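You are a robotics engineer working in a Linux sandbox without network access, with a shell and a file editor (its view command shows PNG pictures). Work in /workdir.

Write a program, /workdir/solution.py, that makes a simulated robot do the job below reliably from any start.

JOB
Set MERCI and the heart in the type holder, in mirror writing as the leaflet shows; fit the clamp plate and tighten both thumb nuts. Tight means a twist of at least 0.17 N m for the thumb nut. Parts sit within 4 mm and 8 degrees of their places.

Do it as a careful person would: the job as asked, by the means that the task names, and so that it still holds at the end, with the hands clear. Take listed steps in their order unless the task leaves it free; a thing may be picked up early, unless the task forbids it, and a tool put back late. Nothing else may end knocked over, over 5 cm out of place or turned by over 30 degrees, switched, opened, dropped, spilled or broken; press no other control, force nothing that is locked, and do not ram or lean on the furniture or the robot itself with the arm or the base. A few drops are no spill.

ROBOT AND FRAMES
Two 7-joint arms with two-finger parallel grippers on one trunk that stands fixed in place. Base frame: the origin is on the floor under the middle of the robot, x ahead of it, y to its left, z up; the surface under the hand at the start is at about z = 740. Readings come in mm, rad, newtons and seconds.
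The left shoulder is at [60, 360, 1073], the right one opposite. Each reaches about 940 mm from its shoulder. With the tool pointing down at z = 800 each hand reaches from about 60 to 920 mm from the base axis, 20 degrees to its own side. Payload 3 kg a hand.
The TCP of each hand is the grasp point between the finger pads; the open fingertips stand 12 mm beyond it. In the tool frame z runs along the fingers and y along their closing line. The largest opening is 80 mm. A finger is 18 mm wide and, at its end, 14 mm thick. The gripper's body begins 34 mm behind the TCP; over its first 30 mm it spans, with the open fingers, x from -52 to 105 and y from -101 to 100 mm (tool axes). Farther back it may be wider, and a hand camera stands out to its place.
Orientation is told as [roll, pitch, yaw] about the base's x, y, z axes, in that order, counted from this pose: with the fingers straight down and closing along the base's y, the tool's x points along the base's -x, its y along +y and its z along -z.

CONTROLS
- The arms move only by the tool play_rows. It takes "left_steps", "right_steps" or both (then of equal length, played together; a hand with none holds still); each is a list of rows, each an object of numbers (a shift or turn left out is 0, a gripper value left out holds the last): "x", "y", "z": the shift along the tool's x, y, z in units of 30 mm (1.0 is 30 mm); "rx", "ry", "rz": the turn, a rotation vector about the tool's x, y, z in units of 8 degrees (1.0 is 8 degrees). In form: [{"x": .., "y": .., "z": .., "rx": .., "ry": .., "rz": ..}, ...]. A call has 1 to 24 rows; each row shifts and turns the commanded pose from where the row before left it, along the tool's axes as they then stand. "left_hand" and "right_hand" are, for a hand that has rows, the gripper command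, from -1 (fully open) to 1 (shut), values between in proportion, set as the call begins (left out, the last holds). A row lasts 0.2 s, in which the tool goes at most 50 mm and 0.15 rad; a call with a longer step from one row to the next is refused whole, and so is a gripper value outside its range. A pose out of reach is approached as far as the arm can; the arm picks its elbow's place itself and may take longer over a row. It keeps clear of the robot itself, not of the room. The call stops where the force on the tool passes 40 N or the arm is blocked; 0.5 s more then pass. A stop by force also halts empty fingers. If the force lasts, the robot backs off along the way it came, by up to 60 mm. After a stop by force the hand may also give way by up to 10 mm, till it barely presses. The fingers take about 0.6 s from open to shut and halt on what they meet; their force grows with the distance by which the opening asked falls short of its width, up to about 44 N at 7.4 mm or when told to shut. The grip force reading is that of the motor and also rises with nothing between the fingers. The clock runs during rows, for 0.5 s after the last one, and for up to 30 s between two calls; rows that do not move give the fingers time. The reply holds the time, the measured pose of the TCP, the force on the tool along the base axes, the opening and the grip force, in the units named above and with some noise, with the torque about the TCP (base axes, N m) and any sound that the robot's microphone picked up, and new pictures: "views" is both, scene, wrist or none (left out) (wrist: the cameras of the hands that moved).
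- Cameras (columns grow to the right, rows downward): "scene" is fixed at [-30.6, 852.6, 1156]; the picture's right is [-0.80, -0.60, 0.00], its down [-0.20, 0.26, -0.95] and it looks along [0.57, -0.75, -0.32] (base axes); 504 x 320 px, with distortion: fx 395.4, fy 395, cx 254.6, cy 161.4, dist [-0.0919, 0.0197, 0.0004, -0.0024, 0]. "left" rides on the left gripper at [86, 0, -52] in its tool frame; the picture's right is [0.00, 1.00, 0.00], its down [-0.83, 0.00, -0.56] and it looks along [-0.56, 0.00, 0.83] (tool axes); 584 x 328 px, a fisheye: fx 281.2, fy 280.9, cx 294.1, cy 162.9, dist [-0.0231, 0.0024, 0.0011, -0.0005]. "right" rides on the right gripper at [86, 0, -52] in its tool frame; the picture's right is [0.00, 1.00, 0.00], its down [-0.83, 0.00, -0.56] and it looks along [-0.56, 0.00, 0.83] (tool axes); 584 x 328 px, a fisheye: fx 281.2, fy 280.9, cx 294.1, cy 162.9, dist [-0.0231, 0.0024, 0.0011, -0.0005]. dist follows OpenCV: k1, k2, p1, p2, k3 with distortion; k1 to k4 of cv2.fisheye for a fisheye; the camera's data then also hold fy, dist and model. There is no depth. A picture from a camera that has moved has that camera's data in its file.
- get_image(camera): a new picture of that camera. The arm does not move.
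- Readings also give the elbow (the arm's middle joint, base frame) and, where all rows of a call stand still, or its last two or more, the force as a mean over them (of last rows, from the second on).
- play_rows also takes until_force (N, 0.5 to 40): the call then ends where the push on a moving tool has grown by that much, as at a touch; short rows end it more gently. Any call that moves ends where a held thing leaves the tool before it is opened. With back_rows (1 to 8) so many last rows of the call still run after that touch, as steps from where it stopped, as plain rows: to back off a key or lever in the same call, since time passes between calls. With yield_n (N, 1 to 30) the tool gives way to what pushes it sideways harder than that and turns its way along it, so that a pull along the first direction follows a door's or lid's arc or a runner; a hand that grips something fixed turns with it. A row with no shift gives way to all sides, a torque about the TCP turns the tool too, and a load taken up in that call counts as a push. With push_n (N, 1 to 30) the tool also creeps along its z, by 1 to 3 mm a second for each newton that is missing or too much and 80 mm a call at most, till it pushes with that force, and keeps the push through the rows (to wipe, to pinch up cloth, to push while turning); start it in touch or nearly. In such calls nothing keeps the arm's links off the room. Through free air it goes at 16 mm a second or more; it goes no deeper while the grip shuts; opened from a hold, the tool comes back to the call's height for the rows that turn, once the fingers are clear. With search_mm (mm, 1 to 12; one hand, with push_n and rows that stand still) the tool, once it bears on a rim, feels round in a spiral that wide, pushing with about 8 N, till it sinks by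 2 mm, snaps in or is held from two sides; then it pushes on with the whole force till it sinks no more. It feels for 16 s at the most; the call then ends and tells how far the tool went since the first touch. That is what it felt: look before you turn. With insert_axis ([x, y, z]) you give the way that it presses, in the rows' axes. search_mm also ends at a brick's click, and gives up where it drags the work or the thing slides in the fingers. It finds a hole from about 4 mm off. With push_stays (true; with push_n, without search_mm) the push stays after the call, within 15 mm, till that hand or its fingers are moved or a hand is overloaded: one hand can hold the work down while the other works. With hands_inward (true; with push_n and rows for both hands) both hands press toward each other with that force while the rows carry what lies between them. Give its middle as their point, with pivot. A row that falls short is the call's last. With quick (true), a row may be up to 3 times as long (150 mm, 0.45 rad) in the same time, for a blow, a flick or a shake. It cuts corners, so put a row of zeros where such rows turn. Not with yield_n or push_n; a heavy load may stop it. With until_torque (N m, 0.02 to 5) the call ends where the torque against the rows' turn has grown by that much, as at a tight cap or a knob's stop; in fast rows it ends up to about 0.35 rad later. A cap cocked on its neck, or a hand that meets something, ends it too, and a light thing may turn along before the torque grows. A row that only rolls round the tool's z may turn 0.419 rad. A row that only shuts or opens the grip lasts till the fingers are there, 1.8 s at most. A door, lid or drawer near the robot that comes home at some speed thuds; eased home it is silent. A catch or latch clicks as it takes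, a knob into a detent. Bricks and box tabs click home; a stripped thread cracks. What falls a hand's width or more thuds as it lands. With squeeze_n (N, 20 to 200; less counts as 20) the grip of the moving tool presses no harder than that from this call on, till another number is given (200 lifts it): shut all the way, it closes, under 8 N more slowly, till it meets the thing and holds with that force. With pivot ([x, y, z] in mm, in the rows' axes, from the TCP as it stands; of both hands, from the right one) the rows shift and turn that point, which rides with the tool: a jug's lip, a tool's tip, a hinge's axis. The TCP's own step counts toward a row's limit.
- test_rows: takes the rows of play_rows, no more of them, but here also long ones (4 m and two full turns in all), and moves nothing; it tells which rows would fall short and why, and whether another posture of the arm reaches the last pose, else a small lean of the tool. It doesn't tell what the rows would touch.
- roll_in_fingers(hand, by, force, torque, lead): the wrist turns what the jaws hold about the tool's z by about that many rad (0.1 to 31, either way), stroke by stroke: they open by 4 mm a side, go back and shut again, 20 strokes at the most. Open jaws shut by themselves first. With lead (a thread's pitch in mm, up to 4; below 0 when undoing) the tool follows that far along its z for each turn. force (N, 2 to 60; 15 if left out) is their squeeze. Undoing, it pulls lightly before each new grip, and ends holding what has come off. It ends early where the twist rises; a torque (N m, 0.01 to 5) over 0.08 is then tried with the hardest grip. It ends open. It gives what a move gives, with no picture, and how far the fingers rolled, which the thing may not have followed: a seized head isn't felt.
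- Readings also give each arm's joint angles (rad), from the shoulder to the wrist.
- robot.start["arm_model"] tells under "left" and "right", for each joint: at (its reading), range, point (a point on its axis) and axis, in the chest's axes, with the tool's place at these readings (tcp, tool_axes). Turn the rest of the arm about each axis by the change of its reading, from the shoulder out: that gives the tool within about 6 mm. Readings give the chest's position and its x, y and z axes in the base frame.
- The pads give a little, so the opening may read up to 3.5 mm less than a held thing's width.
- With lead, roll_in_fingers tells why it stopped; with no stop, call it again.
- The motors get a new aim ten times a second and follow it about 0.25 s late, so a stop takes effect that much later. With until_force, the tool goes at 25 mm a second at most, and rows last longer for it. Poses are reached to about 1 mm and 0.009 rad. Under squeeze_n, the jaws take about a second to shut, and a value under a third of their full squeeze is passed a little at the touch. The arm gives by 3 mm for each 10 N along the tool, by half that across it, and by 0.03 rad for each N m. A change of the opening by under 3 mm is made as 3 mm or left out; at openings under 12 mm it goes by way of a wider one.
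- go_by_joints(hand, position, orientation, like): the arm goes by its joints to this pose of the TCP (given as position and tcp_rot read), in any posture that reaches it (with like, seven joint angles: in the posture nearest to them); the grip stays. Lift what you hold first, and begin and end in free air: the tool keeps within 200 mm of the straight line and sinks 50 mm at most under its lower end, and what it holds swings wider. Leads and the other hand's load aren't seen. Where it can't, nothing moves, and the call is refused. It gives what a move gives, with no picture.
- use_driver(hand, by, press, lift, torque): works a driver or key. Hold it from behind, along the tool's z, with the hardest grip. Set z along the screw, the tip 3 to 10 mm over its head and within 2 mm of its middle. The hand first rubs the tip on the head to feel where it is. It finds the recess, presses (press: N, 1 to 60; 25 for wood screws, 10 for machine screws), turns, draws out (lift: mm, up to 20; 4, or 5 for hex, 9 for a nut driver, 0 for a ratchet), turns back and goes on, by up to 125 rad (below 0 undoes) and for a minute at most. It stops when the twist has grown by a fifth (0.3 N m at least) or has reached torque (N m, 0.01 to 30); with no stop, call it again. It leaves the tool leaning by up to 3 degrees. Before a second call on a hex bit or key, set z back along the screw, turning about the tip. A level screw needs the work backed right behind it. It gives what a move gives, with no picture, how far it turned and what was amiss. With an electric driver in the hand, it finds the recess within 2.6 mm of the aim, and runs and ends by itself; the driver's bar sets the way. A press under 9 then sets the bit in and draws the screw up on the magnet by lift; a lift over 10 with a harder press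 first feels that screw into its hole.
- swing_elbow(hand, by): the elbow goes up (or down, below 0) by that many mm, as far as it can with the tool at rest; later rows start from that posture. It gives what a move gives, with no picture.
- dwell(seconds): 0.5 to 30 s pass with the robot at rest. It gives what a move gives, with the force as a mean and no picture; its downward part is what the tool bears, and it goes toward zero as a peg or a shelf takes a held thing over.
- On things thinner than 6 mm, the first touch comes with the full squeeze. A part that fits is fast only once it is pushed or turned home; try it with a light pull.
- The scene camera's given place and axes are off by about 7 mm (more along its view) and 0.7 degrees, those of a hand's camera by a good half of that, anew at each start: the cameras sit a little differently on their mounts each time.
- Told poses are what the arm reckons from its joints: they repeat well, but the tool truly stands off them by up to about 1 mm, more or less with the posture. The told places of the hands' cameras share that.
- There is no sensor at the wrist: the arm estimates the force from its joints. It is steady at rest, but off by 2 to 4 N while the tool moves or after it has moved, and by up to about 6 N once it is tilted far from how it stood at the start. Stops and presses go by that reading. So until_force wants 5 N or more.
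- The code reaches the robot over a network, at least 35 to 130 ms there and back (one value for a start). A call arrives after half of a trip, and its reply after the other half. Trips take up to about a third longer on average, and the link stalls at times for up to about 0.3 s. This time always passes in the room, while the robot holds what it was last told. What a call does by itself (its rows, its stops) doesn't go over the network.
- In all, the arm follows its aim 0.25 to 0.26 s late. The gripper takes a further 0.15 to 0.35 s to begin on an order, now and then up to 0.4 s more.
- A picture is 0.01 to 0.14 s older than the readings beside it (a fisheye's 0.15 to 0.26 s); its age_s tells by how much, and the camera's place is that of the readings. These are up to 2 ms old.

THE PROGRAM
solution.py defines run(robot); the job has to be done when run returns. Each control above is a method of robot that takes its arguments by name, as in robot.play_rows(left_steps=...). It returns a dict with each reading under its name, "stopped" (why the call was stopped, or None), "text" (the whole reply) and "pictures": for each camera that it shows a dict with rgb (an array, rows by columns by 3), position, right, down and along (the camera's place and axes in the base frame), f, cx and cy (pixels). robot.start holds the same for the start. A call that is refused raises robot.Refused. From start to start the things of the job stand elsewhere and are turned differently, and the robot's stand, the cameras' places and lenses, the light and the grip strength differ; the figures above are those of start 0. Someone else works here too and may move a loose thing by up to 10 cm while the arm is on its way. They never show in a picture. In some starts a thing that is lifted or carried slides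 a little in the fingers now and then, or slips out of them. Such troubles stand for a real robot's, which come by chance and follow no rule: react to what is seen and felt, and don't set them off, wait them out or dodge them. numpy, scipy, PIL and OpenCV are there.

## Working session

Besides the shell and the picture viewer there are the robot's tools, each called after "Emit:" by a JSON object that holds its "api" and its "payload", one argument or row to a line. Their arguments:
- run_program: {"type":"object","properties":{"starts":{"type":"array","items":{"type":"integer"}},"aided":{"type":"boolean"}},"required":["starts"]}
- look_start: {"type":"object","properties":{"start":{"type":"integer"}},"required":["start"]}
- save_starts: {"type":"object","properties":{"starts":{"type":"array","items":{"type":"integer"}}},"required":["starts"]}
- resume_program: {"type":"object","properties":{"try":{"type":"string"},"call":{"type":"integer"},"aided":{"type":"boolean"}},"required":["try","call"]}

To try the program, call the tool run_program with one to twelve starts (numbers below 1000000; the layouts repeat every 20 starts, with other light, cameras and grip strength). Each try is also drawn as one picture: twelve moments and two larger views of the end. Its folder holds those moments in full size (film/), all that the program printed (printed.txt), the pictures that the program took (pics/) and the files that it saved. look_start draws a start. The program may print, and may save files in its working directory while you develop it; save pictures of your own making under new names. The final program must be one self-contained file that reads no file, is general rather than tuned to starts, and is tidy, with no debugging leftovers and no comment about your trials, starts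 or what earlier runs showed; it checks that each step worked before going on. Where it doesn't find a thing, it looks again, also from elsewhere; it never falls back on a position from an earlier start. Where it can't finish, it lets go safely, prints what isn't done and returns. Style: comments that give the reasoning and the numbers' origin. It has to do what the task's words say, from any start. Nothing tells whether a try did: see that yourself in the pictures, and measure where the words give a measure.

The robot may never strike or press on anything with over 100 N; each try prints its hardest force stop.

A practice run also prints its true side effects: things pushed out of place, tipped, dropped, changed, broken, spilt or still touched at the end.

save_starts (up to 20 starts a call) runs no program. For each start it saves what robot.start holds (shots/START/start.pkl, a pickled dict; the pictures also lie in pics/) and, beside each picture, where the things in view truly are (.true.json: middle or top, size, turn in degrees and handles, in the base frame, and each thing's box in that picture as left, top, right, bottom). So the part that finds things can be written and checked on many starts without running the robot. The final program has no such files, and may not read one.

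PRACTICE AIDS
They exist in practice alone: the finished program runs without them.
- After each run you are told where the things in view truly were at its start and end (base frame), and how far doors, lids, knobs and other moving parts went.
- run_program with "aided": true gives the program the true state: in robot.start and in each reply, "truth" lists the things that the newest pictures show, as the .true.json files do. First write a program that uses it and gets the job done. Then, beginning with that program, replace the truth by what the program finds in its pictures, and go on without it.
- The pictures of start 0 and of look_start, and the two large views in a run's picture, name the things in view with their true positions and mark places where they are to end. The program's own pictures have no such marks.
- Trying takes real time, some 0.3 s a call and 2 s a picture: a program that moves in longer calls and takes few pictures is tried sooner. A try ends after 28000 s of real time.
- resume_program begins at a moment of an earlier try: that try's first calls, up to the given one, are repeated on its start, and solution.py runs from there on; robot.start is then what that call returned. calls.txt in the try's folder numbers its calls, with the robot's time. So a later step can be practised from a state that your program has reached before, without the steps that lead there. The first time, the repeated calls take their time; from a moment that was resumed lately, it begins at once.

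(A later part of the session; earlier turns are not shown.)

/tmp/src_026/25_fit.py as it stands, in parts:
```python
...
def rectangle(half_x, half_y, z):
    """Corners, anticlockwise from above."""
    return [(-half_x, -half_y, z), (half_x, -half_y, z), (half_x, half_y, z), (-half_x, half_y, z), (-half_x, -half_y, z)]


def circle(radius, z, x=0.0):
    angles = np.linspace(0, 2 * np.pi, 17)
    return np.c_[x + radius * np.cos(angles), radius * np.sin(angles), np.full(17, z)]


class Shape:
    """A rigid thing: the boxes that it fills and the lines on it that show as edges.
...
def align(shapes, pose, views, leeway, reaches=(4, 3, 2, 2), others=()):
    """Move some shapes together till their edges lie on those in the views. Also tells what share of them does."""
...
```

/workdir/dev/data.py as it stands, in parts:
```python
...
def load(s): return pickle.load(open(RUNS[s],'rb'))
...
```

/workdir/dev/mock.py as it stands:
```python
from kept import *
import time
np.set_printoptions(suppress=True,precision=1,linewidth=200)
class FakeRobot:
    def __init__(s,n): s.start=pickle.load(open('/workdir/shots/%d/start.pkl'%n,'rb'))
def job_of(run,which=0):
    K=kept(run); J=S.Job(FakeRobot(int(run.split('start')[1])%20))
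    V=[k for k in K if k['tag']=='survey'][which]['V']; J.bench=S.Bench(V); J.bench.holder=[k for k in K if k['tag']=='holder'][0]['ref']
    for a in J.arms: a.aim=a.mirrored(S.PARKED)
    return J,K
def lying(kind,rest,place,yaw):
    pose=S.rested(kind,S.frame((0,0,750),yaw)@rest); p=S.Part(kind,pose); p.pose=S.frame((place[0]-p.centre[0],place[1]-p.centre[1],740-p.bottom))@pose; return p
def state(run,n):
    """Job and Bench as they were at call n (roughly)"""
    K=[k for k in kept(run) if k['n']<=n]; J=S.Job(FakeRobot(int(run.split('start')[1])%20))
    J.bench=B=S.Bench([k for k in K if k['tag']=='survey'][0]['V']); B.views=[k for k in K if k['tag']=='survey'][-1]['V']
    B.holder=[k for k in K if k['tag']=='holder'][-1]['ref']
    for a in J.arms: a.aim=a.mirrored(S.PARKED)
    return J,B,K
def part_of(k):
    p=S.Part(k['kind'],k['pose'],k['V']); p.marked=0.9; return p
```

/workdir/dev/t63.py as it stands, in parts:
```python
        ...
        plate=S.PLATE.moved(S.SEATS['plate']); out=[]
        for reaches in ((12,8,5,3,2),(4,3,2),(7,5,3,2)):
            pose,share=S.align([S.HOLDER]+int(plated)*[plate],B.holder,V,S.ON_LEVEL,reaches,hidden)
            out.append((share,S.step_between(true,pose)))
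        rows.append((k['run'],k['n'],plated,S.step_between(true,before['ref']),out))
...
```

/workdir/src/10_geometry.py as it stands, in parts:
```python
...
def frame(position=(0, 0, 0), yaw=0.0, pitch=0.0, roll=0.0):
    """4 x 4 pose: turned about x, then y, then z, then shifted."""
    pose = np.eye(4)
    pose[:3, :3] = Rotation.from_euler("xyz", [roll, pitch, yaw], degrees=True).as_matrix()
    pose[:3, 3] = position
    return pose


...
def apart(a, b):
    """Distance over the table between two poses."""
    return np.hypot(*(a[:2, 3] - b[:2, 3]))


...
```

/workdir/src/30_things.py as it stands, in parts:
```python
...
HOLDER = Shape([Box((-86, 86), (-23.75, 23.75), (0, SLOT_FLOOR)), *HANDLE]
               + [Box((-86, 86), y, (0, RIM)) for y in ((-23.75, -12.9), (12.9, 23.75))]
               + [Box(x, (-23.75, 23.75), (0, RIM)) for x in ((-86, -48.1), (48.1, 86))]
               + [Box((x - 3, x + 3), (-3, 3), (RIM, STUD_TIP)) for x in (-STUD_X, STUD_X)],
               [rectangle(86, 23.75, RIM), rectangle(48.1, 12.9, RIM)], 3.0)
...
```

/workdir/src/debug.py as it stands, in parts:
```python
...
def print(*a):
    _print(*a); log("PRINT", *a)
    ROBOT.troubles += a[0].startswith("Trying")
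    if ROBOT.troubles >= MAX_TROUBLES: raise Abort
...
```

View /workdir/pics/m1.png

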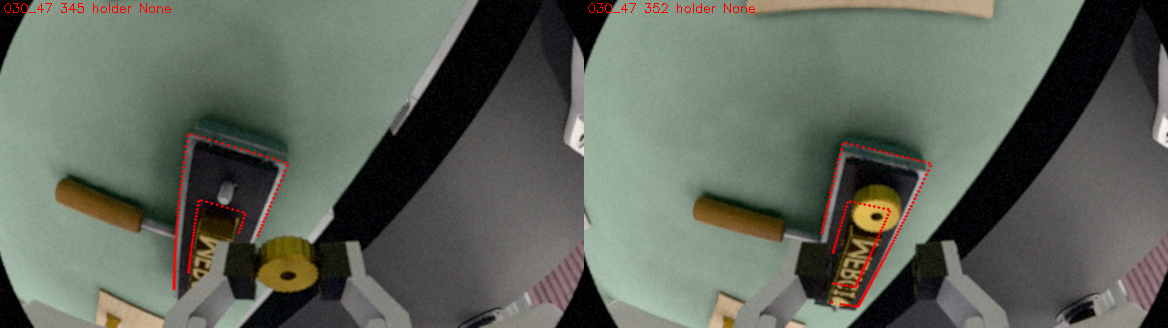

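```bash
cd /workdir/dev; python - <<'E'
s=open('t63.py').read()
s=s.replace("rows=[]\n","""rows=[]
top=[S.rectangle(86,23.75,S.RIM),S.rectangle(48.1,12.9,S.RIM)]; bot=[S.rectangle(86,23.75,0)]; ends=[[(x,-23.75,0),(x,23.75,0)] for x in (-86,86)]; studs=[S.circle(2.6,35,x) for x in (-68.5,68.5)]
MODELS=[S.Shape(S.HOLDER.boxes,l,3.0) for l in (top,top+bot,top+ends+studs)]
""",1)
s=s.replace("""        for reaches in ((12,8,5,3,2),(4,3,2),(7,5,3,2)):
            pose,share=S.align([S.HOLDER]+int(plated)*[plate],B.holder,V,S.ON_LEVEL,reaches,hidden)
""","""        if len(rows)%3 and S.apart(true,before['ref'])<2 and S.apart(true,k['ref'])<2: rows.append(None); continue
        for H in MODELS:
          for x,reaches in ((0,(12,8,5,3,2)),(0,(4,3,2)),(-5,(7,5,3,2)),(5,(7,5,3,2))):
            pose,share=S.align([H]+int(plated)*[plate],B.holder@S.frame((x,0,0)),V,S.ON_LEVEL,reaches,hidden)
""")
open('t63.py','w').write(s)
E
time python t63.py; cat > t64.py <<'E'
import pickle,numpy as np
rows=[r for r in pickle.load(open('/tmp/h.pkl','rb')) if r]; print(len(rows))
def err(s): return max(abs(s[0]),abs(s[1]),abs(s[5])*70)
def stat(name,f):
    e=np.array([err(f(r)[1]) for r in rows]); print(name,np.round(np.percentile(e,[50,90,99]),2),'share',np.round(np.percentile([f(r)[0] for r in rows],[1,10,50]),2),(e>3).sum(),[(r[0][9:],r[1],float(round(x,1))) for r,x in zip(rows,e) if x>3][:6])
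for m in range(3):
    stat((m,'wide'),lambda r:r[4][4*m])
    for name,b in (('2',(0,0.02,-9,-9)),('4',(0,0.02,0,0)),('4b',(0,0.03,-0.02,-0.02))):
        stat((m,name),lambda r:r[4][4*m+int(np.argmax([r[4][4*m+i][0]+b[i] for i in range(4)]))])
E
python t64.py
```

```text
207
(0, 'wide') [0.88 2.23 8.88] share [0.55 0.75 0.87] 6 [('40', 450, 3.2), ('43', 94, 3.1), ('47', 352, 5.8), ('47', 367, 9.1), ('47', 374, 13.8), ('52', 484, 9.2)]
(0, '2') [0.86 2.24 5.6 ] share [0.55 0.76 0.88] 4 [('43', 94, 3.1), ('47', 352, 5.8), ('47', 367, 9.1), ('47', 374, 6.4)]
(0, '4') [0.88 2.21 5.66] share [0.55 0.76 0.88] 5 [('20', 337, 5.7), ('41', 183, 4.3), ('43', 94, 3.1), ('43', 528, 7.9), ('47', 367, 9.1)]
(0, '4b') [0.88 2.21 5.6 ] share [0.55 0.76 0.88] 4 [('43', 94, 3.1), ('43', 528, 7.9), ('47', 352, 5.8), ('47', 367, 9.1)]
(1, 'wide') [0.89 2.05 4.53] share [0.37 0.71 0.85] 4 [('43', 94, 3.1), ('47', 374, 13.7), ('52', 484, 9.2), ('52', 567, 4.6)]
(1, '2') [0.88 2.12 3.1 ] share [0.41 0.72 0.85] 3 [('43', 94, 3.1), ('47', 374, 6.5), ('52', 567, 3.3)]
(1, '4') [0.9  2.49 6.56] share [0.41 0.73 0.86] 12 [('20', 337, 5.7), ('38', 131, 3.5), ('41', 183, 4.3), ('43', 94, 3.1), ('43', 348, 3.5), ('43', 528, 7.9)]
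(1, '4b') [0.88 2.18 3.5 ] share [0.41 0.72 0.86] 5 [('43', 94, 3.1), ('43', 348, 3.5), ('47', 352, 5.7), ('48', 240, 6.6), ('52', 567, 3.3)]
(2, 'wide') [0.9  2.07 3.62] share [0.54 0.7  0.83] 5 [('43', 94, 3.1), ('43', 103, 3.1), ('47', 352, 3.7), ('47', 374, 4.3), ('52', 484, 4.5)]
(2, '2') [0.89 2.05 3.1 ] share [0.54 0.71 0.84] 4 [('43', 94, 3.1), ('43', 103, 3.1), ('47', 352, 3.7), ('47', 374, 4.3)]
(2, '4') [0.9  2.19 6.46] share [0.54 0.72 0.84] 10 [('32', 415, 3.2), ('38', 131, 3.5), ('43', 94, 3.1), ('43', 103, 3.1), ('43', 348, 6.4), ('43', 528, 7.9)]
(2, '4b') [0.88 2.02 3.06] share [0.54 0.71 0.83] 3 [('43', 94, 3.1), ('43', 103, 3.1), ('47', 352, 5.7)]
real	1m5.041s
user	1m4.915s
sys	0m0.280s
```

```bash
cd /workdir/runs; grep -h -B2 -A1 " search " 02[4-9]*/log.txt 030*/log.txt | grep " press " | cut -c11-120 | paste - - | awk '{print}' | cut -c1-190 | tail -40; grep -h " press nut" 02[4-9]*/log.txt 030*/log.txt | wc -l; grep -h " press nut" 02[4-9]*/log.txt 030*/log.txt | awk '{printf "%.0f\n",$6}' | sort -n | uniq -c
```

```text
 press plate 21.50 0.05 [0.5 -0.3 17.6] [-0.8 1.1 -1.1]	 press plate 15.50 14.35 [-0.7 -0.3 14.4] [-0.5 5.3 -3.1]
 press plate 15.50 -1.05 [-0.6 -5.3 -1.0] [3.5 0.4 5.9]	 press nut 4.00 2.64 [0.2 -0.6 2.6] [-0.7 0.1 1.7]
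 press nut 4.00 -1.66 [-4.1 2.8 -1.7] [-0.2 1.1 0.1]	 press nut 4.00 3.17 [-0.4 0.1 3.2] [-0.1 -0.9 0.5]
 press nut 4.00 -1.03 [-6.2 5.1 -1.0] [-1.4 -9.0 12.3]	 press heart 29.00 -0.57 [-2.8 0.8 8.9] [-0.9 0.1 0.2]
 press heart 7.50 6.33 [-0.9 0.1 6.3] [-0.1 0.0 0.4]	 press heart 7.50 -1.87 [1.6 0.3 -1.9] [-0.7 -0.8 1.9]
 press nut 4.00 3.62 [0.1 -0.1 3.6] [-2.5 0.5 -0.4]	 press nut 4.00 -1.68 [-1.8 -0.4 -1.7] [-2.0 -1.1 -1.0]
 press heart 29.00 -0.13 [-2.5 0.0 9.4] [-2.1 0.8 2.2]	 press heart 7.50 2.67 [0.3 -0.2 2.7] [-0.4 1.9 1.5]
 press heart 7.50 1.47 [7.9 -1.2 1.5] [-1.7 1.0 1.6]	 press C 7.50 8.27 [-0.3 0.4 8.3] [-2.7 0.0 1.3]
 press C 7.50 0.57 [0.1 -0.9 0.6] [-2.0 -0.4 4.3]	 press nut 4.00 3.38 [-0.2 -0.2 3.4] [0.1 -0.3 -0.1]
 press nut 4.00 -3.72 [3.5 2.0 -3.7] [1.4 -4.4 -1.2]	 press nut 4.00 4.04 [-0.5 0.8 4.0] [-0.9 -0.5 0.7]
 press nut 4.00 -1.06 [1.0 0.4 -1.1] [0.3 -4.0 -1.9]	 press nut 4.00 3.51 [0.2 -0.7 3.5] [-0.2 -1.4 -0.2]
 press nut 4.00 -2.89 [0.4 2.4 -2.9] [-0.6 -0.8 -0.9]	 press nut 4.00 2.53 [0.9 0.3 2.5] [1.6 0.3 -0.8]
 press nut 4.00 -7.27 [2.7 -3.6 -7.3] [3.9 -0.1 -0.1]	 press nut 4.00 2.96 [-0.1 -0.7 3.0] [-1.2 0.3 -1.0]
 press nut 4.00 -1.94 [1.9 4.1 -1.9] [-1.2 0.5 -1.4]	 press nut 4.00 3.97 [-0.0 -0.0 4.0] [-0.1 -0.7 -0.6]
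 press nut 4.00 -1.53 [3.1 4.2 -1.5] [3.3 0.8 6.2]	 press nut 4.00 3.75 [0.3 -0.3 3.7] [-0.4 -1.4 1.4]
 press nut 4.00 -0.75 [2.0 8.2 -0.8] [-0.5 -9.0 11.1]	 press nut 4.00 3.87 [-0.1 -0.5 3.9] [1.4 -1.0 -0.3]
 press nut 4.00 -0.13 [-10.0 -0.3 -0.1] [3.0 0.7 9.3]	 press plate 21.50 2.23 [-0.4 0.2 19.7] [-2.0 -1.1 3.6]
 press plate 21.50 0.43 [-0.7 -0.2 17.9] [-1.4 -2.0 -2.5]	 press plate 15.50 6.13 [-0.8 -0.0 6.1] [-0.9 -0.1 1.0]
 press plate 15.50 -1.27 [-1.1 -0.2 -1.3] [-0.5 -1.2 0.2]	 press nut 4.00 2.66 [-0.2 -0.1 2.7] [2.3 -1.0 -1.5]
 press nut 4.00 -7.04 [-3.9 2.8 -7.0] [1.7 -0.4 -0.3]	 press plate 21.50 2.49 [0.6 0.2 20.0] [-0.7 -1.2 0.2]
 press plate 21.50 0.09 [0.0 1.1 17.6] [-0.3 1.7 -3.5]	 press nut 4.00 3.99 [-0.7 -0.2 4.0] [-0.1 -0.8 0.0]
 press nut 4.00 -1.01 [1.7 4.0 -1.0] [-6.0 3.8 8.3]	 press plate 21.50 0.11 [0.7 0.1 17.6] [-0.3 -0.1 -1.4]
 press plate 15.50 13.71 [0.1 0.2 13.7] [0.5 0.6 -0.9]	 press plate 15.50 -1.29 [-4.9 -1.5 -1.3] [4.5 -0.2 5.3]
 press heart 7.50 2.17 [0.1 0.6 2.2] [-1.5 1.0 0.6]	 press heart 7.50 1.67 [0.3 1.8 1.7] [-0.6 0.8 0.9]
 press R 29.00 -0.04 [-0.0 -0.3 9.5] [0.6 -0.6 -0.9]	 press R 7.50 2.36 [0.3 0.3 2.4] [0.1 -0.6 -0.6]
 press R 7.50 1.56 [-1.9 -0.2 1.6] [0.4 -3.1 -0.7]	 press plate 21.50 0.01 [0.2 0.0 17.5] [0.8 3.7 -1.3]
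 press plate 15.50 14.51 [0.7 -0.2 14.5] [1.3 1.5 0.2]	 press plate 15.50 -1.99 [0.4 -2.3 -2.0] [0.0 3.6 0.0]
 press plate 21.50 4.19 [0.2 0.6 21.7] [-0.8 0.7 2.1]	 press plate 21.50 -0.01 [-1.1 -0.9 17.5] [-0.9 -0.9 -3.0]
 press plate 15.50 5.89 [0.3 -0.2 5.9] [0.2 0.6 -1.5]	 press plate 15.50 0.69 [2.0 -2.7 0.7] [-0.8 -0.5 1.7]
 press nut 4.00 3.54 [-0.1 -0.9 3.5] [1.1 -0.4 1.5]	 press nut 4.00 -2.36 [2.9 4.3 -2.4] [2.2 2.4 6.5]
 press heart 7.50 7.33 [-0.8 -0.2 7.3] [0.8 0.6 2.7]	 press heart 7.50 0.03 [2.2 0.0 0.0] [2.4 -0.5 4.3]
 press plate 21.50 3.73 [1.0 0.1 21.2] [-0.5 -0.2 -0.7]	 press plate 21.50 -0.27 [0.4 0.6 17.2] [0.9 -0.4 -3.3]
 press plate 15.50 10.42 [-0.2 0.7 10.4] [0.8 -2.9 -3.1]	 press plate 15.50 -0.78 [1.0 0.7 -0.8] [1.3 -0.8 -1.0]
 press nut 4.00 2.47 [-0.4 -0.4 2.5] [0.9 0.1 0.2]	 press nut 4.00 -8.53 [0.0 -0.3 -8.5] [-1.6 2.3 0.9]
 press nut 4.00 3.60 [0.5 0.4 3.6] [0.3 -0.6 -0.4]	 press nut 4.00 -1.50 [3.1 3.5 -1.5] [-0.2 -0.6 -0.2]
 press plate 15.50 14.54 [0.7 0.6 14.5] [-0.3 -1.3 -0.7]	 press plate 15.50 0.04 [-0.3 0.6 0.1] [-0.5 -0.4 3.3]
 press nut 4.00 2.32 [0.5 -0.0 2.3] [-1.3 0.0 1.7]	 press nut 4.00 -1.28 [0.3 -9.0 -1.3] [6.9 4.6 8.6]
 press nut 4.00 3.52 [-0.4 0.2 3.5] [1.2 -0.5 -0.6]	 press nut 4.00 -1.28 [5.4 7.4 -1.3] [-6.3 -0.2 8.9]
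 press heart 7.50 3.58 [-0.6 -0.3 3.6] [0.6 -0.3 2.7]	 press heart 7.50 3.08 [-0.9 4.2 3.1] [0.5 0.1 1.7]
 press nut 4.00 3.35 [-0.2 -0.3 3.3] [-1.7 0.3 0.4]	 press nut 4.00 -1.75 [-0.9 5.6 -1.8] [0.7 2.0 5.7]
116
      1 -9
      2 -7
      1 -4
      1 -3
      8 -2
     30 -1
     45 -0
      3 0
      3 1
      4 2
      8 3
     10 4
```

```bash
cd /workdir && ls src dev && wc -l src/*.py && cat build.sh && cat src/10_geometry.py src/20_camera.py
```

```text
dev:
ba.py
ba2.py
base.py
cam.py
data.py
e1_left.npy
e1_right.npy
edit1.py
edit10.py
edit11.py
edit12.py
edit13.py
edit14.py
edit2.py
edit3.py
edit4.py
edit5.py
edit6.py
edit7.py
edit8.py
edit9.py
ex1.py
ex2.py
ex3.py
h1.py
kept.py
layouts.py
mock.py
mont.py
mounts.pkl
pick.py
pm.py
show.py
sub.py
t1.py
t10.py
t11.py
t12.py
t13.py
t14.py
t2.py
t20.py
t21.py
t22.py
t23.py
t24.py
t25.py
t26.py
t27.py
t28.py
t29.py
t3.py
t30.py
t31.py
t32.py
t33.py
t34.py
t35.py
t36.py
t37.py
t38.py
t39.py
t4.py
t40.py
t41.py
t42.py
t43.py
t44.py
t45.py
t46.py
t47.py
t48.py
t49.py
t5.py
t50.py
t51.py
t52.py
t53.py
t54.py
t55.py
t56.py
t57.py
t58.py
t59.py
t6.py
t60.py
t61.py
t62.py
t63.py
t64.py
t7.py
t8.py
t9.py

src:
10_geometry.py
20_camera.py
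25_fit.py
30_things.py
35_parts.py
40_arm.py
50_bench.py
60_grips.py
70_job.py
collect.py
debug.py
ex1.py
ex2.py
ex3.py
ex4.py
ex_common.py
tmp_view.py
   133 src/10_geometry.py
   140 src/20_camera.py
   171 src/25_fit.py
    72 src/30_things.py
   305 src/35_parts.py
   322 src/40_arm.py
   155 src/50_bench.py
   160 src/60_grips.py
   650 src/70_job.py
    62 src/collect.py
    93 src/debug.py
    38 src/ex1.py
    48 src/ex2.py
    13 src/ex3.py
    26 src/ex4.py
    31 src/ex_common.py
     6 src/tmp_view.py
  2425 total
#!/bin/bash
# build.sh [final]: concatenates the sources; the final build leaves the logging lines out
cd /workdir
if [ "$1" = final ]; then cat src/[0-9]*.py | grep -v -E '^\s*(log|keep)\(' > solution.py
else cat src/[0-9]*.py src/debug.py "$@" > solution.py; fi
python3 -m py_compile solution.py && wc -l solution.py
import copy
import itertools
from collections import Counter
from contextlib import suppress
from functools import cache, cached_property, partial

import cv2
import numpy as np
from scipy.optimize import least_squares
from scipy.spatial.transform import Rotation

# Lengths are in mm and angles in degrees, unless a name or a comment says otherwise.
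TABLE = 740.0
UP = np.array([0.0, 0.0, 1.0])


class Trouble(Exception):
    """A step did not work out; the caller may look again and retry."""


class Stalled(Trouble):
    """An arm has come to a joint's stop without touching anything."""


class OutOfSight(Trouble):
    """No hand's camera can get near a place."""


# ----------------------------------------------------------------------------- frames and boxes

def frame(position=(0, 0, 0), yaw=0.0, pitch=0.0, roll=0.0):
    """4 x 4 pose: turned about x, then y, then z, then shifted."""
    pose = np.eye(4)
    pose[:3, :3] = Rotation.from_euler("xyz", [roll, pitch, yaw], degrees=True).as_matrix()
    pose[:3, 3] = position
    return pose


def nudge(step):
    """The small motion given by a shift and a rotation vector (rad)."""
    pose = np.eye(4)
    pose[:3, :3] = cv2.Rodrigues(np.array(step[3:6], float))[0]
    pose[:3, 3] = step[:3]
    return pose


def inverse(pose):
    back = np.eye(4)
    back[:3, :3] = pose[:3, :3].T
    back[:3, 3] = -pose[:3, 3] @ pose[:3, :3]
    return back


def apply(pose, points):
    return np.asarray(points, float) @ pose[:3, :3].T + pose[:3, 3]


def unit(v):
    return v / (np.linalg.norm(v, axis=-1, keepdims=True) + 1e-12)


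def wrap(angle, period=360.0):
    return (angle + period / 2) % period - period / 2


def yaw_of(pose):
    return np.degrees(np.arctan2(pose[1, 0], pose[0, 0]))


def tilt_of(pose):
    return np.degrees(np.arccos(np.clip(pose[2, 2], -1, 1)))


def turn_between(a, b):
    return np.degrees(np.arccos(np.clip((np.sum(a[:3, :3] * b[:3, :3]) - 1) / 2, -1, 1)))


def apart(a, b):
    """Distance over the table between two poses."""
    return np.hypot(*(a[:2, 3] - b[:2, 3]))


FINGERS_DOWN = np.diag([-1.0, 1.0, -1.0, 1.0])


def tool_frame(way):
    """Pose of a waypoint (x, y, z, yaw, pitch, roll). A positive pitch lifts the camera's side."""
    return frame(way[:3], *way[3:]) @ FINGERS_DOWN


def waypoint(pose, near_yaw=0.0):
    """The reverse of tool_frame. The yaw counts on past half a turn, as the wrist joint does."""
    roll, pitch, yaw = Rotation.from_matrix((pose @ FINGERS_DOWN)[:3, :3]).as_euler("xyz", degrees=True)
    return np.r_[pose[:3, 3], near_yaw + wrap(yaw - near_yaw), pitch, roll]


class Box:
    """A box given by its extents along the axes of a pose."""

    def __init__(self, x, y, z, pose=None):
        self.low, self.high = np.array([x, y, z], float).T
        self.pose = np.eye(4) if pose is None else pose
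        self.half = (self.high - self.low) / 2
        self.centre = apply(self.pose, (self.high + self.low) / 2)

    def at(self, pose, grown=0.0):
        return type(self)(*np.c_[self.low - grown, self.high + grown], pose @ self.pose)

    def corners(self):
        return apply(self.pose, list(itertools.product(*np.c_[self.low, self.high])))

    def surface(self, spacing):
        ticks = [np.linspace(a, b, int(np.ceil((b - a) / spacing)) + 1) for a, b in zip(self.low, self.high)]
        points = np.stack(np.meshgrid(*ticks), -1).reshape(-1, 3)
        return apply(self.pose, points[((points == self.low) | (points == self.high)).any(1)])

    def distance(self, points):
        """Signed distance of points from the box, negative inside."""
        out = np.abs((points - self.centre) @ self.pose[:3, :3]) - self.half
        return np.linalg.norm(np.maximum(out, 0), axis=-1) + np.minimum(out.max(-1), 0)

    def hides(self, eye, points):
        """Whether the box stands between the eye and each point."""
        start = (eye - self.centre) @ self.pose[:3, :3]
        along = (points - eye) @ self.pose[:3, :3] + 1e-9
        a, b = (-self.half - start) / along, (self.half - start) / along
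        enter, leave = np.minimum(a, b).max(-1), np.maximum(a, b).min(-1)
        return (enter < leave) & (leave > 0) & (enter < 1)


def distance_from(boxes, points):
    return np.min([box.distance(points) for box in boxes] + [np.full(np.shape(points)[:-1], np.inf)], 0)


# ----------------------------------------------------------------------------- cameras and pictures

def ramp(values, low, high):
    """0 at low, 1 at high and straight in between."""
    return np.clip((values - low) / (high - low), 0, 1)


def sample(image, pixels):
    """Bilinear look-up for an array of pixel positions."""
    flat = pixels.reshape(-1, pixels.shape[-2], 2).astype(np.float32)
    values = cv2.remap(image, flat, None, cv2.INTER_LINEAR, borderMode=cv2.BORDER_REPLICATE)
    return values.reshape(pixels.shape[:-1] + image.shape[2:])


class Eye:
    """A hand's fisheye camera. Its told mount is several mm off and is corrected by calibrate()."""

    def __init__(self, tool, picture):
        camera = np.eye(4)
        axes = np.array([picture[name] for name in ("right", "down", "along")]).T
        camera[:3, :3] = Rotation.from_matrix(axes).as_matrix()
        camera[:3, 3] = picture["position"]
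        self.told = inverse(tool) @ camera
        self.mount = self.told.copy()
        self.focal = np.array([picture["f"], picture["fy"]])
        self.centre = np.array([picture["cx"], picture["cy"]])
        self.dist = list(picture["dist"])
        self.size = np.array(picture["rgb"].shape[1::-1])

    def stretch(self, angle):
        k, square = self.dist, angle * angle
        return 1 + square * (k[0] + square * (k[1] + square * (k[2] + square * k[3])))

    def pixels(self, points):
        """Where points given in the camera's axes show."""
        off_axis = np.hypot(points[..., 0], points[..., 1]) + 1e-9
        angle = np.arctan2(off_axis, points[..., 2])
        return points[..., :2] * (angle * self.stretch(angle) / off_axis)[..., None] * self.focal + self.centre

    def rays(self, pixels):
        flat = (pixels - self.centre) / self.focal
        angle = radius = np.linalg.norm(flat, axis=-1, keepdims=True) + 1e-9
        for _ in range(4):
            angle = radius / self.stretch(angle)
        return np.concatenate([flat * np.sin(angle) / radius, np.cos(angle)], -1)

    def shows(self, pixels):
        # The corners of the picture are black beyond about 295 px from its centre.
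        inside = ((pixels > 2) & (pixels < self.size - 3)).all(-1)
        return inside & (np.linalg.norm(pixels - self.centre, axis=-1) < 285)


class View:
    """One picture with the pose that it was taken from.

    Exposure and colour cast differ between cameras, so colours are told relative to the green table,
    which fills a third or more of every picture: red and blue are the logs of those channels over green,
    light is the log of the brightness. In these terms steel and paper are at red 0.2, blue 0.05 to 0.12,
    the pale boards at 0.3, -0.1, brass at 0.2 to 0.5, below -0.6, and the handle at 0.5, -0.9.
    """

    def __init__(self, eye, tool, gap, picture):
        self.eye, self.tool, self.gap, self.rgb = eye, tool, gap, picture["rgb"]
        self.in_front = [box.at(tool, 1.0) for box in finger_boxes(gap)]
        logs = np.log(cv2.GaussianBlur(self.rgb.astype(np.float32), (0, 0), 0.7) + 10)
        light, red, blue = logs[..., 1], logs[..., 0] - logs[..., 1], logs[..., 2] - logs[..., 1]
        green = (red < -0.08) & (blue > -0.45) & (blue < 0.1) & (light > np.log(60))
        if green.mean() < 0.02:
            green = light > 0
        self.light, self.red, self.blue = (c - np.median(c[green]) for c in (light, red, blue))
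        self.level = float(np.median(self.rgb[..., 1][green])) + 1

    @property
    def camera(self):
        return self.tool @ self.eye.mount

    @property
    def origin(self):
        return self.camera[:3, 3]

    def project(self, points):
        return self.eye.pixels(apply(inverse(self.camera), points))

    def on_level(self, pixels, z):
        """Where the rays through pixels meet a level plane."""
        rays = self.eye.rays(np.asarray(pixels, float)) @ self.camera[:3, :3].T
        return self.origin + rays * (z - self.origin[2]) / np.minimum(rays[..., 2:], -0.01)

    def sees(self, points, others=()):
        """Which points lie in the picture, hidden neither by the hand nor by other boxes."""
        seen = self.eye.shows(self.project(points))
        for box in self.in_front + list(others):
            seen &= ~box.hides(self.origin, points)
        return seen

    @cached_property
    def tones(self):
        """Brightness and two colour differences. They are linear in the picture, so blur moves no edge."""
        mix = np.array([[0.3, 0.6, 0.1], [2, -2, 0], [0, -1, 1]], np.float32)
        return cv2.GaussianBlur(self.rgb.astype(np.float32), (0, 0), 0.6) @ mix.T / self.level

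    # How much each pixel looks like a material, from 0 to 1.

    @cached_property
    def dark(self):
        return ramp(self.light, -0.7, -1.1)

    @cached_property
    def table(self):
        return ramp(self.red, 0.12, 0.05) * ramp(self.blue, -0.5, -0.3) * ramp(self.light, -1.5, -1.2)

    @cached_property
    def yellow(self):
        """Brass, and the cream of the letters at blue -0.3. In shadow the boards come near that, too."""
        return ramp(self.blue + 0.3 * ramp(self.light, -0.1, -1.1), -0.15, -0.22) * (1 - self.table)

    @cached_property
    def part(self):
        return np.maximum(self.yellow, self.dark ** 2 * (1 - self.table))

    @cached_property
    def wood(self):
        return ramp(self.red, 0.2, 0.26) * ramp(self.blue, 0.02, -0.03) * (1 - self.part)

    @property
    def other(self):
        return (1 - self.table) * (1 - self.wood)

    @property
    def grey(self):
        return ramp(self.red, 0.06, 0.12) * ramp(self.blue, -0.08, -0.01)

    @property
    def paper(self):
        return self.grey * ramp(self.blue, 0.24, 0.17) * ramp(self.light, -0.9, -0.6)

    @property
    def brown(self):
        return ramp(self.blue, -0.3, -0.5) * ramp(self.red, 0.3, 0.4)
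```

```bash
cd /workdir && cat src/25_fit.py src/30_things.py
```

```text
# ----------------------------------------------------------------------------- fitting shapes to pictures

def rectangle(half_x, half_y, z):
    """Corners, anticlockwise from above."""
    return [(-half_x, -half_y, z), (half_x, -half_y, z), (half_x, half_y, z), (-half_x, half_y, z), (-half_x, -half_y, z)]


def circle(radius, z, x=0.0):
    angles = np.linspace(0, 2 * np.pi, 17)
    return np.c_[x + radius * np.cos(angles), radius * np.sin(angles), np.full(17, z)]


class Shape:
    """A rigid thing: the boxes that it fills and the lines on it that show as edges.

    With dark, the thing is black and lies to the left of each line as the camera sees it. Its outline is
    that of the hulls: convex bodies given by their corners, the boxes unless told otherwise.
    """

    def __init__(self, boxes, lines=(), spacing=3.0, dark=False, hulls=None):
        self.boxes, self.dark = boxes, dark
        self.hulls = np.array(hulls or [box.corners() for box in boxes])
        points, tangents = [], []
        for line in lines:
            line = np.array(line, float)
            for a, b in zip(line, line[1:]):
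                count = max(1, round(np.linalg.norm(b - a) / spacing))
                points += [a + (b - a) * (i + 0.5) / count for i in range(count)]
                tangents += [unit(b - a)] * count
        self.points, self.tangents = np.array(points), np.array(tangents)

    @cached_property
    def middle(self):
        return (self.hulls.min((0, 1)) + self.hulls.max((0, 1))) / 2

    def at(self, pose, grown=0.0):
        return [box.at(pose, grown) for box in self.boxes]

    def moved(self, pose):
        """Its boxes and edges in another frame."""
        other = copy.copy(self)
        other.boxes, other.points, other.tangents = self.at(pose), apply(pose, self.points), self.tangents @ pose[:3, :3].T
        return other


class Edges:
    """The edges found in one view near those of a shape, and how they would move with it and with the camera."""

    def __init__(self, shape, pose, view, reach, hiding=(), on_hand=False):
        world = apply(pose, shape.points)
        seen = view.eye.shows(view.project(world)) if on_hand else view.sees(world, hiding)
        if shape.dark:
            # Between two black faces no edge shows, so the thing must not lie behind the edge either.
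            for box in shape.at(pose, -0.2):
                seen &= ~box.hides(view.origin, 2 * world - view.origin)
        self.count = int(seen.sum())
        to_camera = inverse(view.camera) @ pose
        local, turn = shape.points[seen], to_camera[:3, :3]
        points = apply(to_camera, local)
        pixels = view.eye.pixels(points)
        slopes = (view.eye.pixels(points[:, None] + 0.01 * np.eye(3)) - pixels[:, None]) / 0.01
        along = unit(np.einsum("nk,nkd->nd", shape.tangents[seen] @ turn.T, slopes))
        right = np.c_[-along[:, 1], along[:, 0]]
        pull = np.einsum("nkd,nd->nk", slopes, right)
        self.by_pose = np.c_[pull @ turn, np.cross(local, pull @ turn)]
        self.by_mount = -np.c_[pull, np.cross(points, pull)]
        self.offsets, self.weights = np.zeros(self.count), np.zeros(self.count)
        if self.count:
            self.search(view, pixels, along, right, reach, shape.dark)

    def search(self, view, pixels, along, right, reach, dark):
        steps = np.arange(-reach - 1.5, reach + 1.6, 0.5)
        across = pixels[:, None] + steps[:, None] * right[:, None]
        tones = np.mean([sample(view.tones, across + side * along[:, None]) for side in (-1, 0, 1)], 0)
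        change = tones[:, 4:] - tones[:, :-4]
        strength = np.maximum(change[..., 0], 0) if dark else np.linalg.norm(change, axis=-1)
        before, middle, after = strength[:, :-2], strength[:, 1:-1], strength[:, 2:]
        steps = steps[3:-3]
        crests = middle * (middle > before) * (middle >= after)
        # Of two edges the nearer one wins, unless the other is far stronger.
        rows, best = np.arange(self.count), np.argmax(np.sqrt(crests) * (1 - 0.5 * (steps / reach) ** 2), 1)
        before, middle, after = before[rows, best], middle[rows, best], after[rows, best]
        self.offsets = steps[best] + 0.25 * np.clip((after - before) / (2 * middle - before - after + 1e-9), -1, 1)
        self.weights = ramp(crests[rows, best], 0.03, 0.15)

    def robust(self, scale):
        return self.weights / (1 + (self.offsets / scale) ** 2) ** 2


def solve(terms, deviation, leeway):
    """One Gauss-Newton step for (rows, edges, scale) terms, drawn to a prior of the given leeway."""
    normal, side = np.diag(1 / leeway ** 2), -deviation / leeway ** 2
    for rows, edges, scale in terms:
        # Neighbouring edge points err together, so each counts as if it were a whole pixel off.
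        weighted = rows.T * edges.robust(scale)
        normal, side = normal + weighted @ rows, side + weighted @ edges.offsets
    return np.linalg.solve(normal, side)


def step_between(a, b):
    step = inverse(a) @ b
    return np.r_[step[:3, 3], Rotation.from_matrix(step[:3, :3]).as_rotvec()]


# How far a pose may move along and about its own axes (mm, rad).
ON_LEVEL = np.array([20, 20, 1e-3, 1e-5, 1e-5, 0.3])
ANYHOW = np.array([10, 10, 10, 0.3, 0.3, 0.3])


def agreement(found):
    """The share of a shape's edge points at which an edge shows."""
    agreeing = sum(np.sum((edges.weights > 0.3) & (np.abs(edges.offsets) < 1.3)) for edges in found)
    return agreeing / max(20, sum(edges.count for edges in found))


def align(shapes, pose, views, leeway, reaches=(4, 3, 2, 2), others=()):
    """Move some shapes together till their edges lie on those in the views. Also tells what share of them does."""
    first = pose
    for reach in reaches:
        for _ in range(2):
            hiding = list(others) + [box for shape in shapes for box in shape.at(pose, -0.2)]
            found = [Edges(shape, pose, view, reach, hiding) for shape in shapes for view in views]
            pose = pose @ nudge(solve([(e.by_pose, e, 0.6 * reach) for e in found], step_between(first, pose), leeway))
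    return pose, agreement(found)


CELL = 3.0


def grid(x, y, z):
    """Points CELL apart over a rectangle; rows run along x."""
    return np.stack(np.broadcast_arrays(np.arange(*x, CELL)[None], np.arange(*y, CELL)[:, None], float(z)), -1)


def chart(views, points, material):
    """A map of where the views show a material, from 1 (all do) to -1 (none does). Steep views count most."""
    total, weights = 0, 1e-4
    for view in views:
        weight = view.sees(points) * unit(view.origin - points)[..., 2] ** 4
        total, weights = total + weight * (2 * sample(getattr(view, material), view.project(points)) - 1), weights + weight
    return (total / weights).astype(np.float32)


def peaks(score, least, spacing):
    """Indices of the local maxima of a map that reach a least value, the highest first."""
    tops = (score == cv2.dilate(score, np.ones((2 * int(spacing / CELL) + 1,) * 2))) & (score > least)
    return sorted(zip(*np.nonzero(tops)), key=lambda index: -score[index])


def match(views, points, pattern, yaws):
    """Places (score, pose) where a flat pattern fits, the best first.

    The pattern lists, for each material, rectangles (x0, x1, y0, y1) that should show it and ones that
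    should not. A score of 1 means that all do so.
    """
    charts = {material: chart(views, points, material) for material in pattern}
    radius = max(np.hypot(max(-r[0], r[1]), max(-r[2], r[3])) for both in pattern.values() for rs in both for r in rs)
    radius -= radius % CELL
    around = grid((-radius, radius + 1), (-radius, radius + 1), 0)
    best, best_yaw = np.full(points.shape[:2], -1.0), np.zeros(points.shape[:2])
    for yaw in yaws:
        x, y, _ = np.moveaxis(apply(frame(yaw=-yaw), around), -1, 0)
        score = 0
        for material, both in pattern.items():
            masks = [np.any([(x >= r[0]) & (x < r[1]) & (y >= r[2]) & (y < r[3]) for r in rs], 0) for rs in both]
            kernel = (masks[0] / masks[0].sum() - masks[1] / masks[1].sum()) / (2 * len(pattern))
            score = score + cv2.filter2D(charts[material], -1, kernel.astype(np.float32), borderType=cv2.BORDER_CONSTANT)
        best_yaw[score > best] = yaw
        best = np.maximum(best, score)
    return [(best[at], frame((*points[at][:2], TABLE), best_yaw[at])) for at in peaks(best, 0.25, 60)]

# ----------------------------------------------------------------------------- the things

# All sizes were measured in close pictures and by touch. Every frame has its origin in the thing's underside.


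class Steel(Box):
    """A piece that can't be taken for a stamp, except where it is as black as a stamp's face."""


# The holder: x runs along the slot, y toward the handle.
SLOT_LENGTH, SLOT_FLOOR, RIM, STUD_X, STUD_TIP = 96.0, 12.0, 19.5, 68.5, 35.0
HEAD = Steel((-86, 86), (-23.75, 23.75), (0, RIM))      # its body as a whole
HANDLE = [Box((-4, 4), (23, 55), (6, 14)), Box((-10, 10), (50, 126), (0, 20))]
HOLDER = Shape([Box((-86, 86), (-23.75, 23.75), (0, SLOT_FLOOR)), *HANDLE]
               + [Box((-86, 86), y, (0, RIM)) for y in ((-23.75, -12.9), (12.9, 23.75))]
               + [Box(x, (-23.75, 23.75), (0, RIM)) for x in ((-86, -48.1), (48.1, 86))]
               + [Box((x - 3, x + 3), (-3, 3), (RIM, STUD_TIP)) for x in (-STUD_X, STUD_X)],
               [rectangle(86, 23.75, RIM), rectangle(48.1, 12.9, RIM)], 3.0)
ROW = Box((-50, 50), (-14, 14), (SLOT_FLOOR, 41))       # round the slot and the stamps in it
HOLDER_PATTERN = {
    "other": ([(-86, 86, -23, 23)], [(-86, 86, 27, 42), (-86, 86, -42, -27), (-110, -89, -30, 30), (89, 110, -30, 30)]),
    "brown": ([(-7, 7, 58, 120)], [(-26, -14, 58, 120), (14, 26, 58, 120)])}

PLATE_THICKNESS, RIB_TOP = 5.0, 14.0
PLATE = Shape([Steel(x, y, (0, PLATE_THICKNESS))
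               for x, y in (((-84, 84), (10, 20)), ((-84, 84), (-20, -10)), ((-84, -48.5), (-20, 20)), ((48.5, 84), (-20, 20)))],
              [line for z in (0, PLATE_THICKNESS) for line in (rectangle(84, 20, z), rectangle(48.5, 10, z)[::-1])], dark=True)
RIBS = Box((-60, 60), (-32, 32), (-RIB_TOP, -1))     # round the two that carry it on its rest
# The plate is black, but grey where it mirrors a lamp.
PLATE_PATTERN = dict.fromkeys(("dark", "grey"), (
    [(-84, 84, 10, 20), (-84, 84, -20, -10), (-84, -49, -10, 10), (49, 84, -10, 10)],
    [(-44, 44, -6, 6), (-84, 84, 25, 33), (-84, 84, -33, -25), (-100, -88, -20, 20), (88, 100, -20, 20)]))

# A leaflet is an A3 sheet that leans back on a stand; its frame lies in the middle of its lower edge.
SHEET = frame(roll=63.2)
LEAFLET = Shape([Box((-210, 210), (0, 297), (-130, 0), SHEET)],
                [apply(SHEET, [(-210, 200, 0), (-210, 0, 0), (210, 0, 0), (210, 200, 0)])], 8.0)
LEAFLET_PATTERN = {"paper": ([(-210, 210, 3, 24)], [(-210, 210, -20, -3), (-240, -214, 0, 24), (214, 240, 0, 24)])}


def pads(gap):
    """The edges of the black finger pads that the hand's own camera sees, in tool axes."""
    lines = []
    for side in (1, -1):
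        for line in ([(8.8, 9.4, -3.5), (8.8, 9.3, 9)], [(8.8, 8, 9.9), (8.8, 2.5, 9.8)], [(-9.2, 2.5, -4.9), (-9.2, 8, -4.9)]):
            lines.append([(x, side * (gap / 2 + y), z) for x, y, z in line][::side])
    return Shape([], lines, 1.0, dark=True)


def calibrate(eye, views):
    """Correct a camera's mount by the finger pads in its views, and tell what share of their edges fits.

    This ties the camera to the true fingers, which is what counts for gripping and fitting. It takes two
    different openings to tell the pads' distance from how much blur widens them.
    """
    best, best_mount = 0.0, eye.told
    # The told mount is off by up to 9 mm, which is 25 px at the pads: so the fit may need another beginning.
    for shift in sorted(itertools.product((-10, -5, 0, 5, 10), repeat=3), key=np.linalg.norm):
        eye.mount = eye.told @ frame(shift)
        for reach in (14, 10, 7, 5, 4, 3, 2, 2):
            # The turn, up to 0.6 degrees, is freed once the pads are near; they don't show that about the closing line.
            leeway = np.r_[5, 5, 5, 1e-5, [0.004 if reach < 6 else 1e-5] * 2, 0.5]
            found = [Edges(pads(view.gap), view.tool, view, reach, on_hand=True) for view in views]
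            terms = [(np.c_[e.by_mount, np.ones(e.count)], e, 0.6 * reach) for e in found]
            eye.mount = eye.mount @ nudge(solve(terms, np.r_[step_between(eye.told, eye.mount), 0], leeway))
        if agreement(found) > best:
            best, best_mount = agreement(found), eye.mount
        if best > 0.95:
            break
    eye.mount = best_mount
    return best
```

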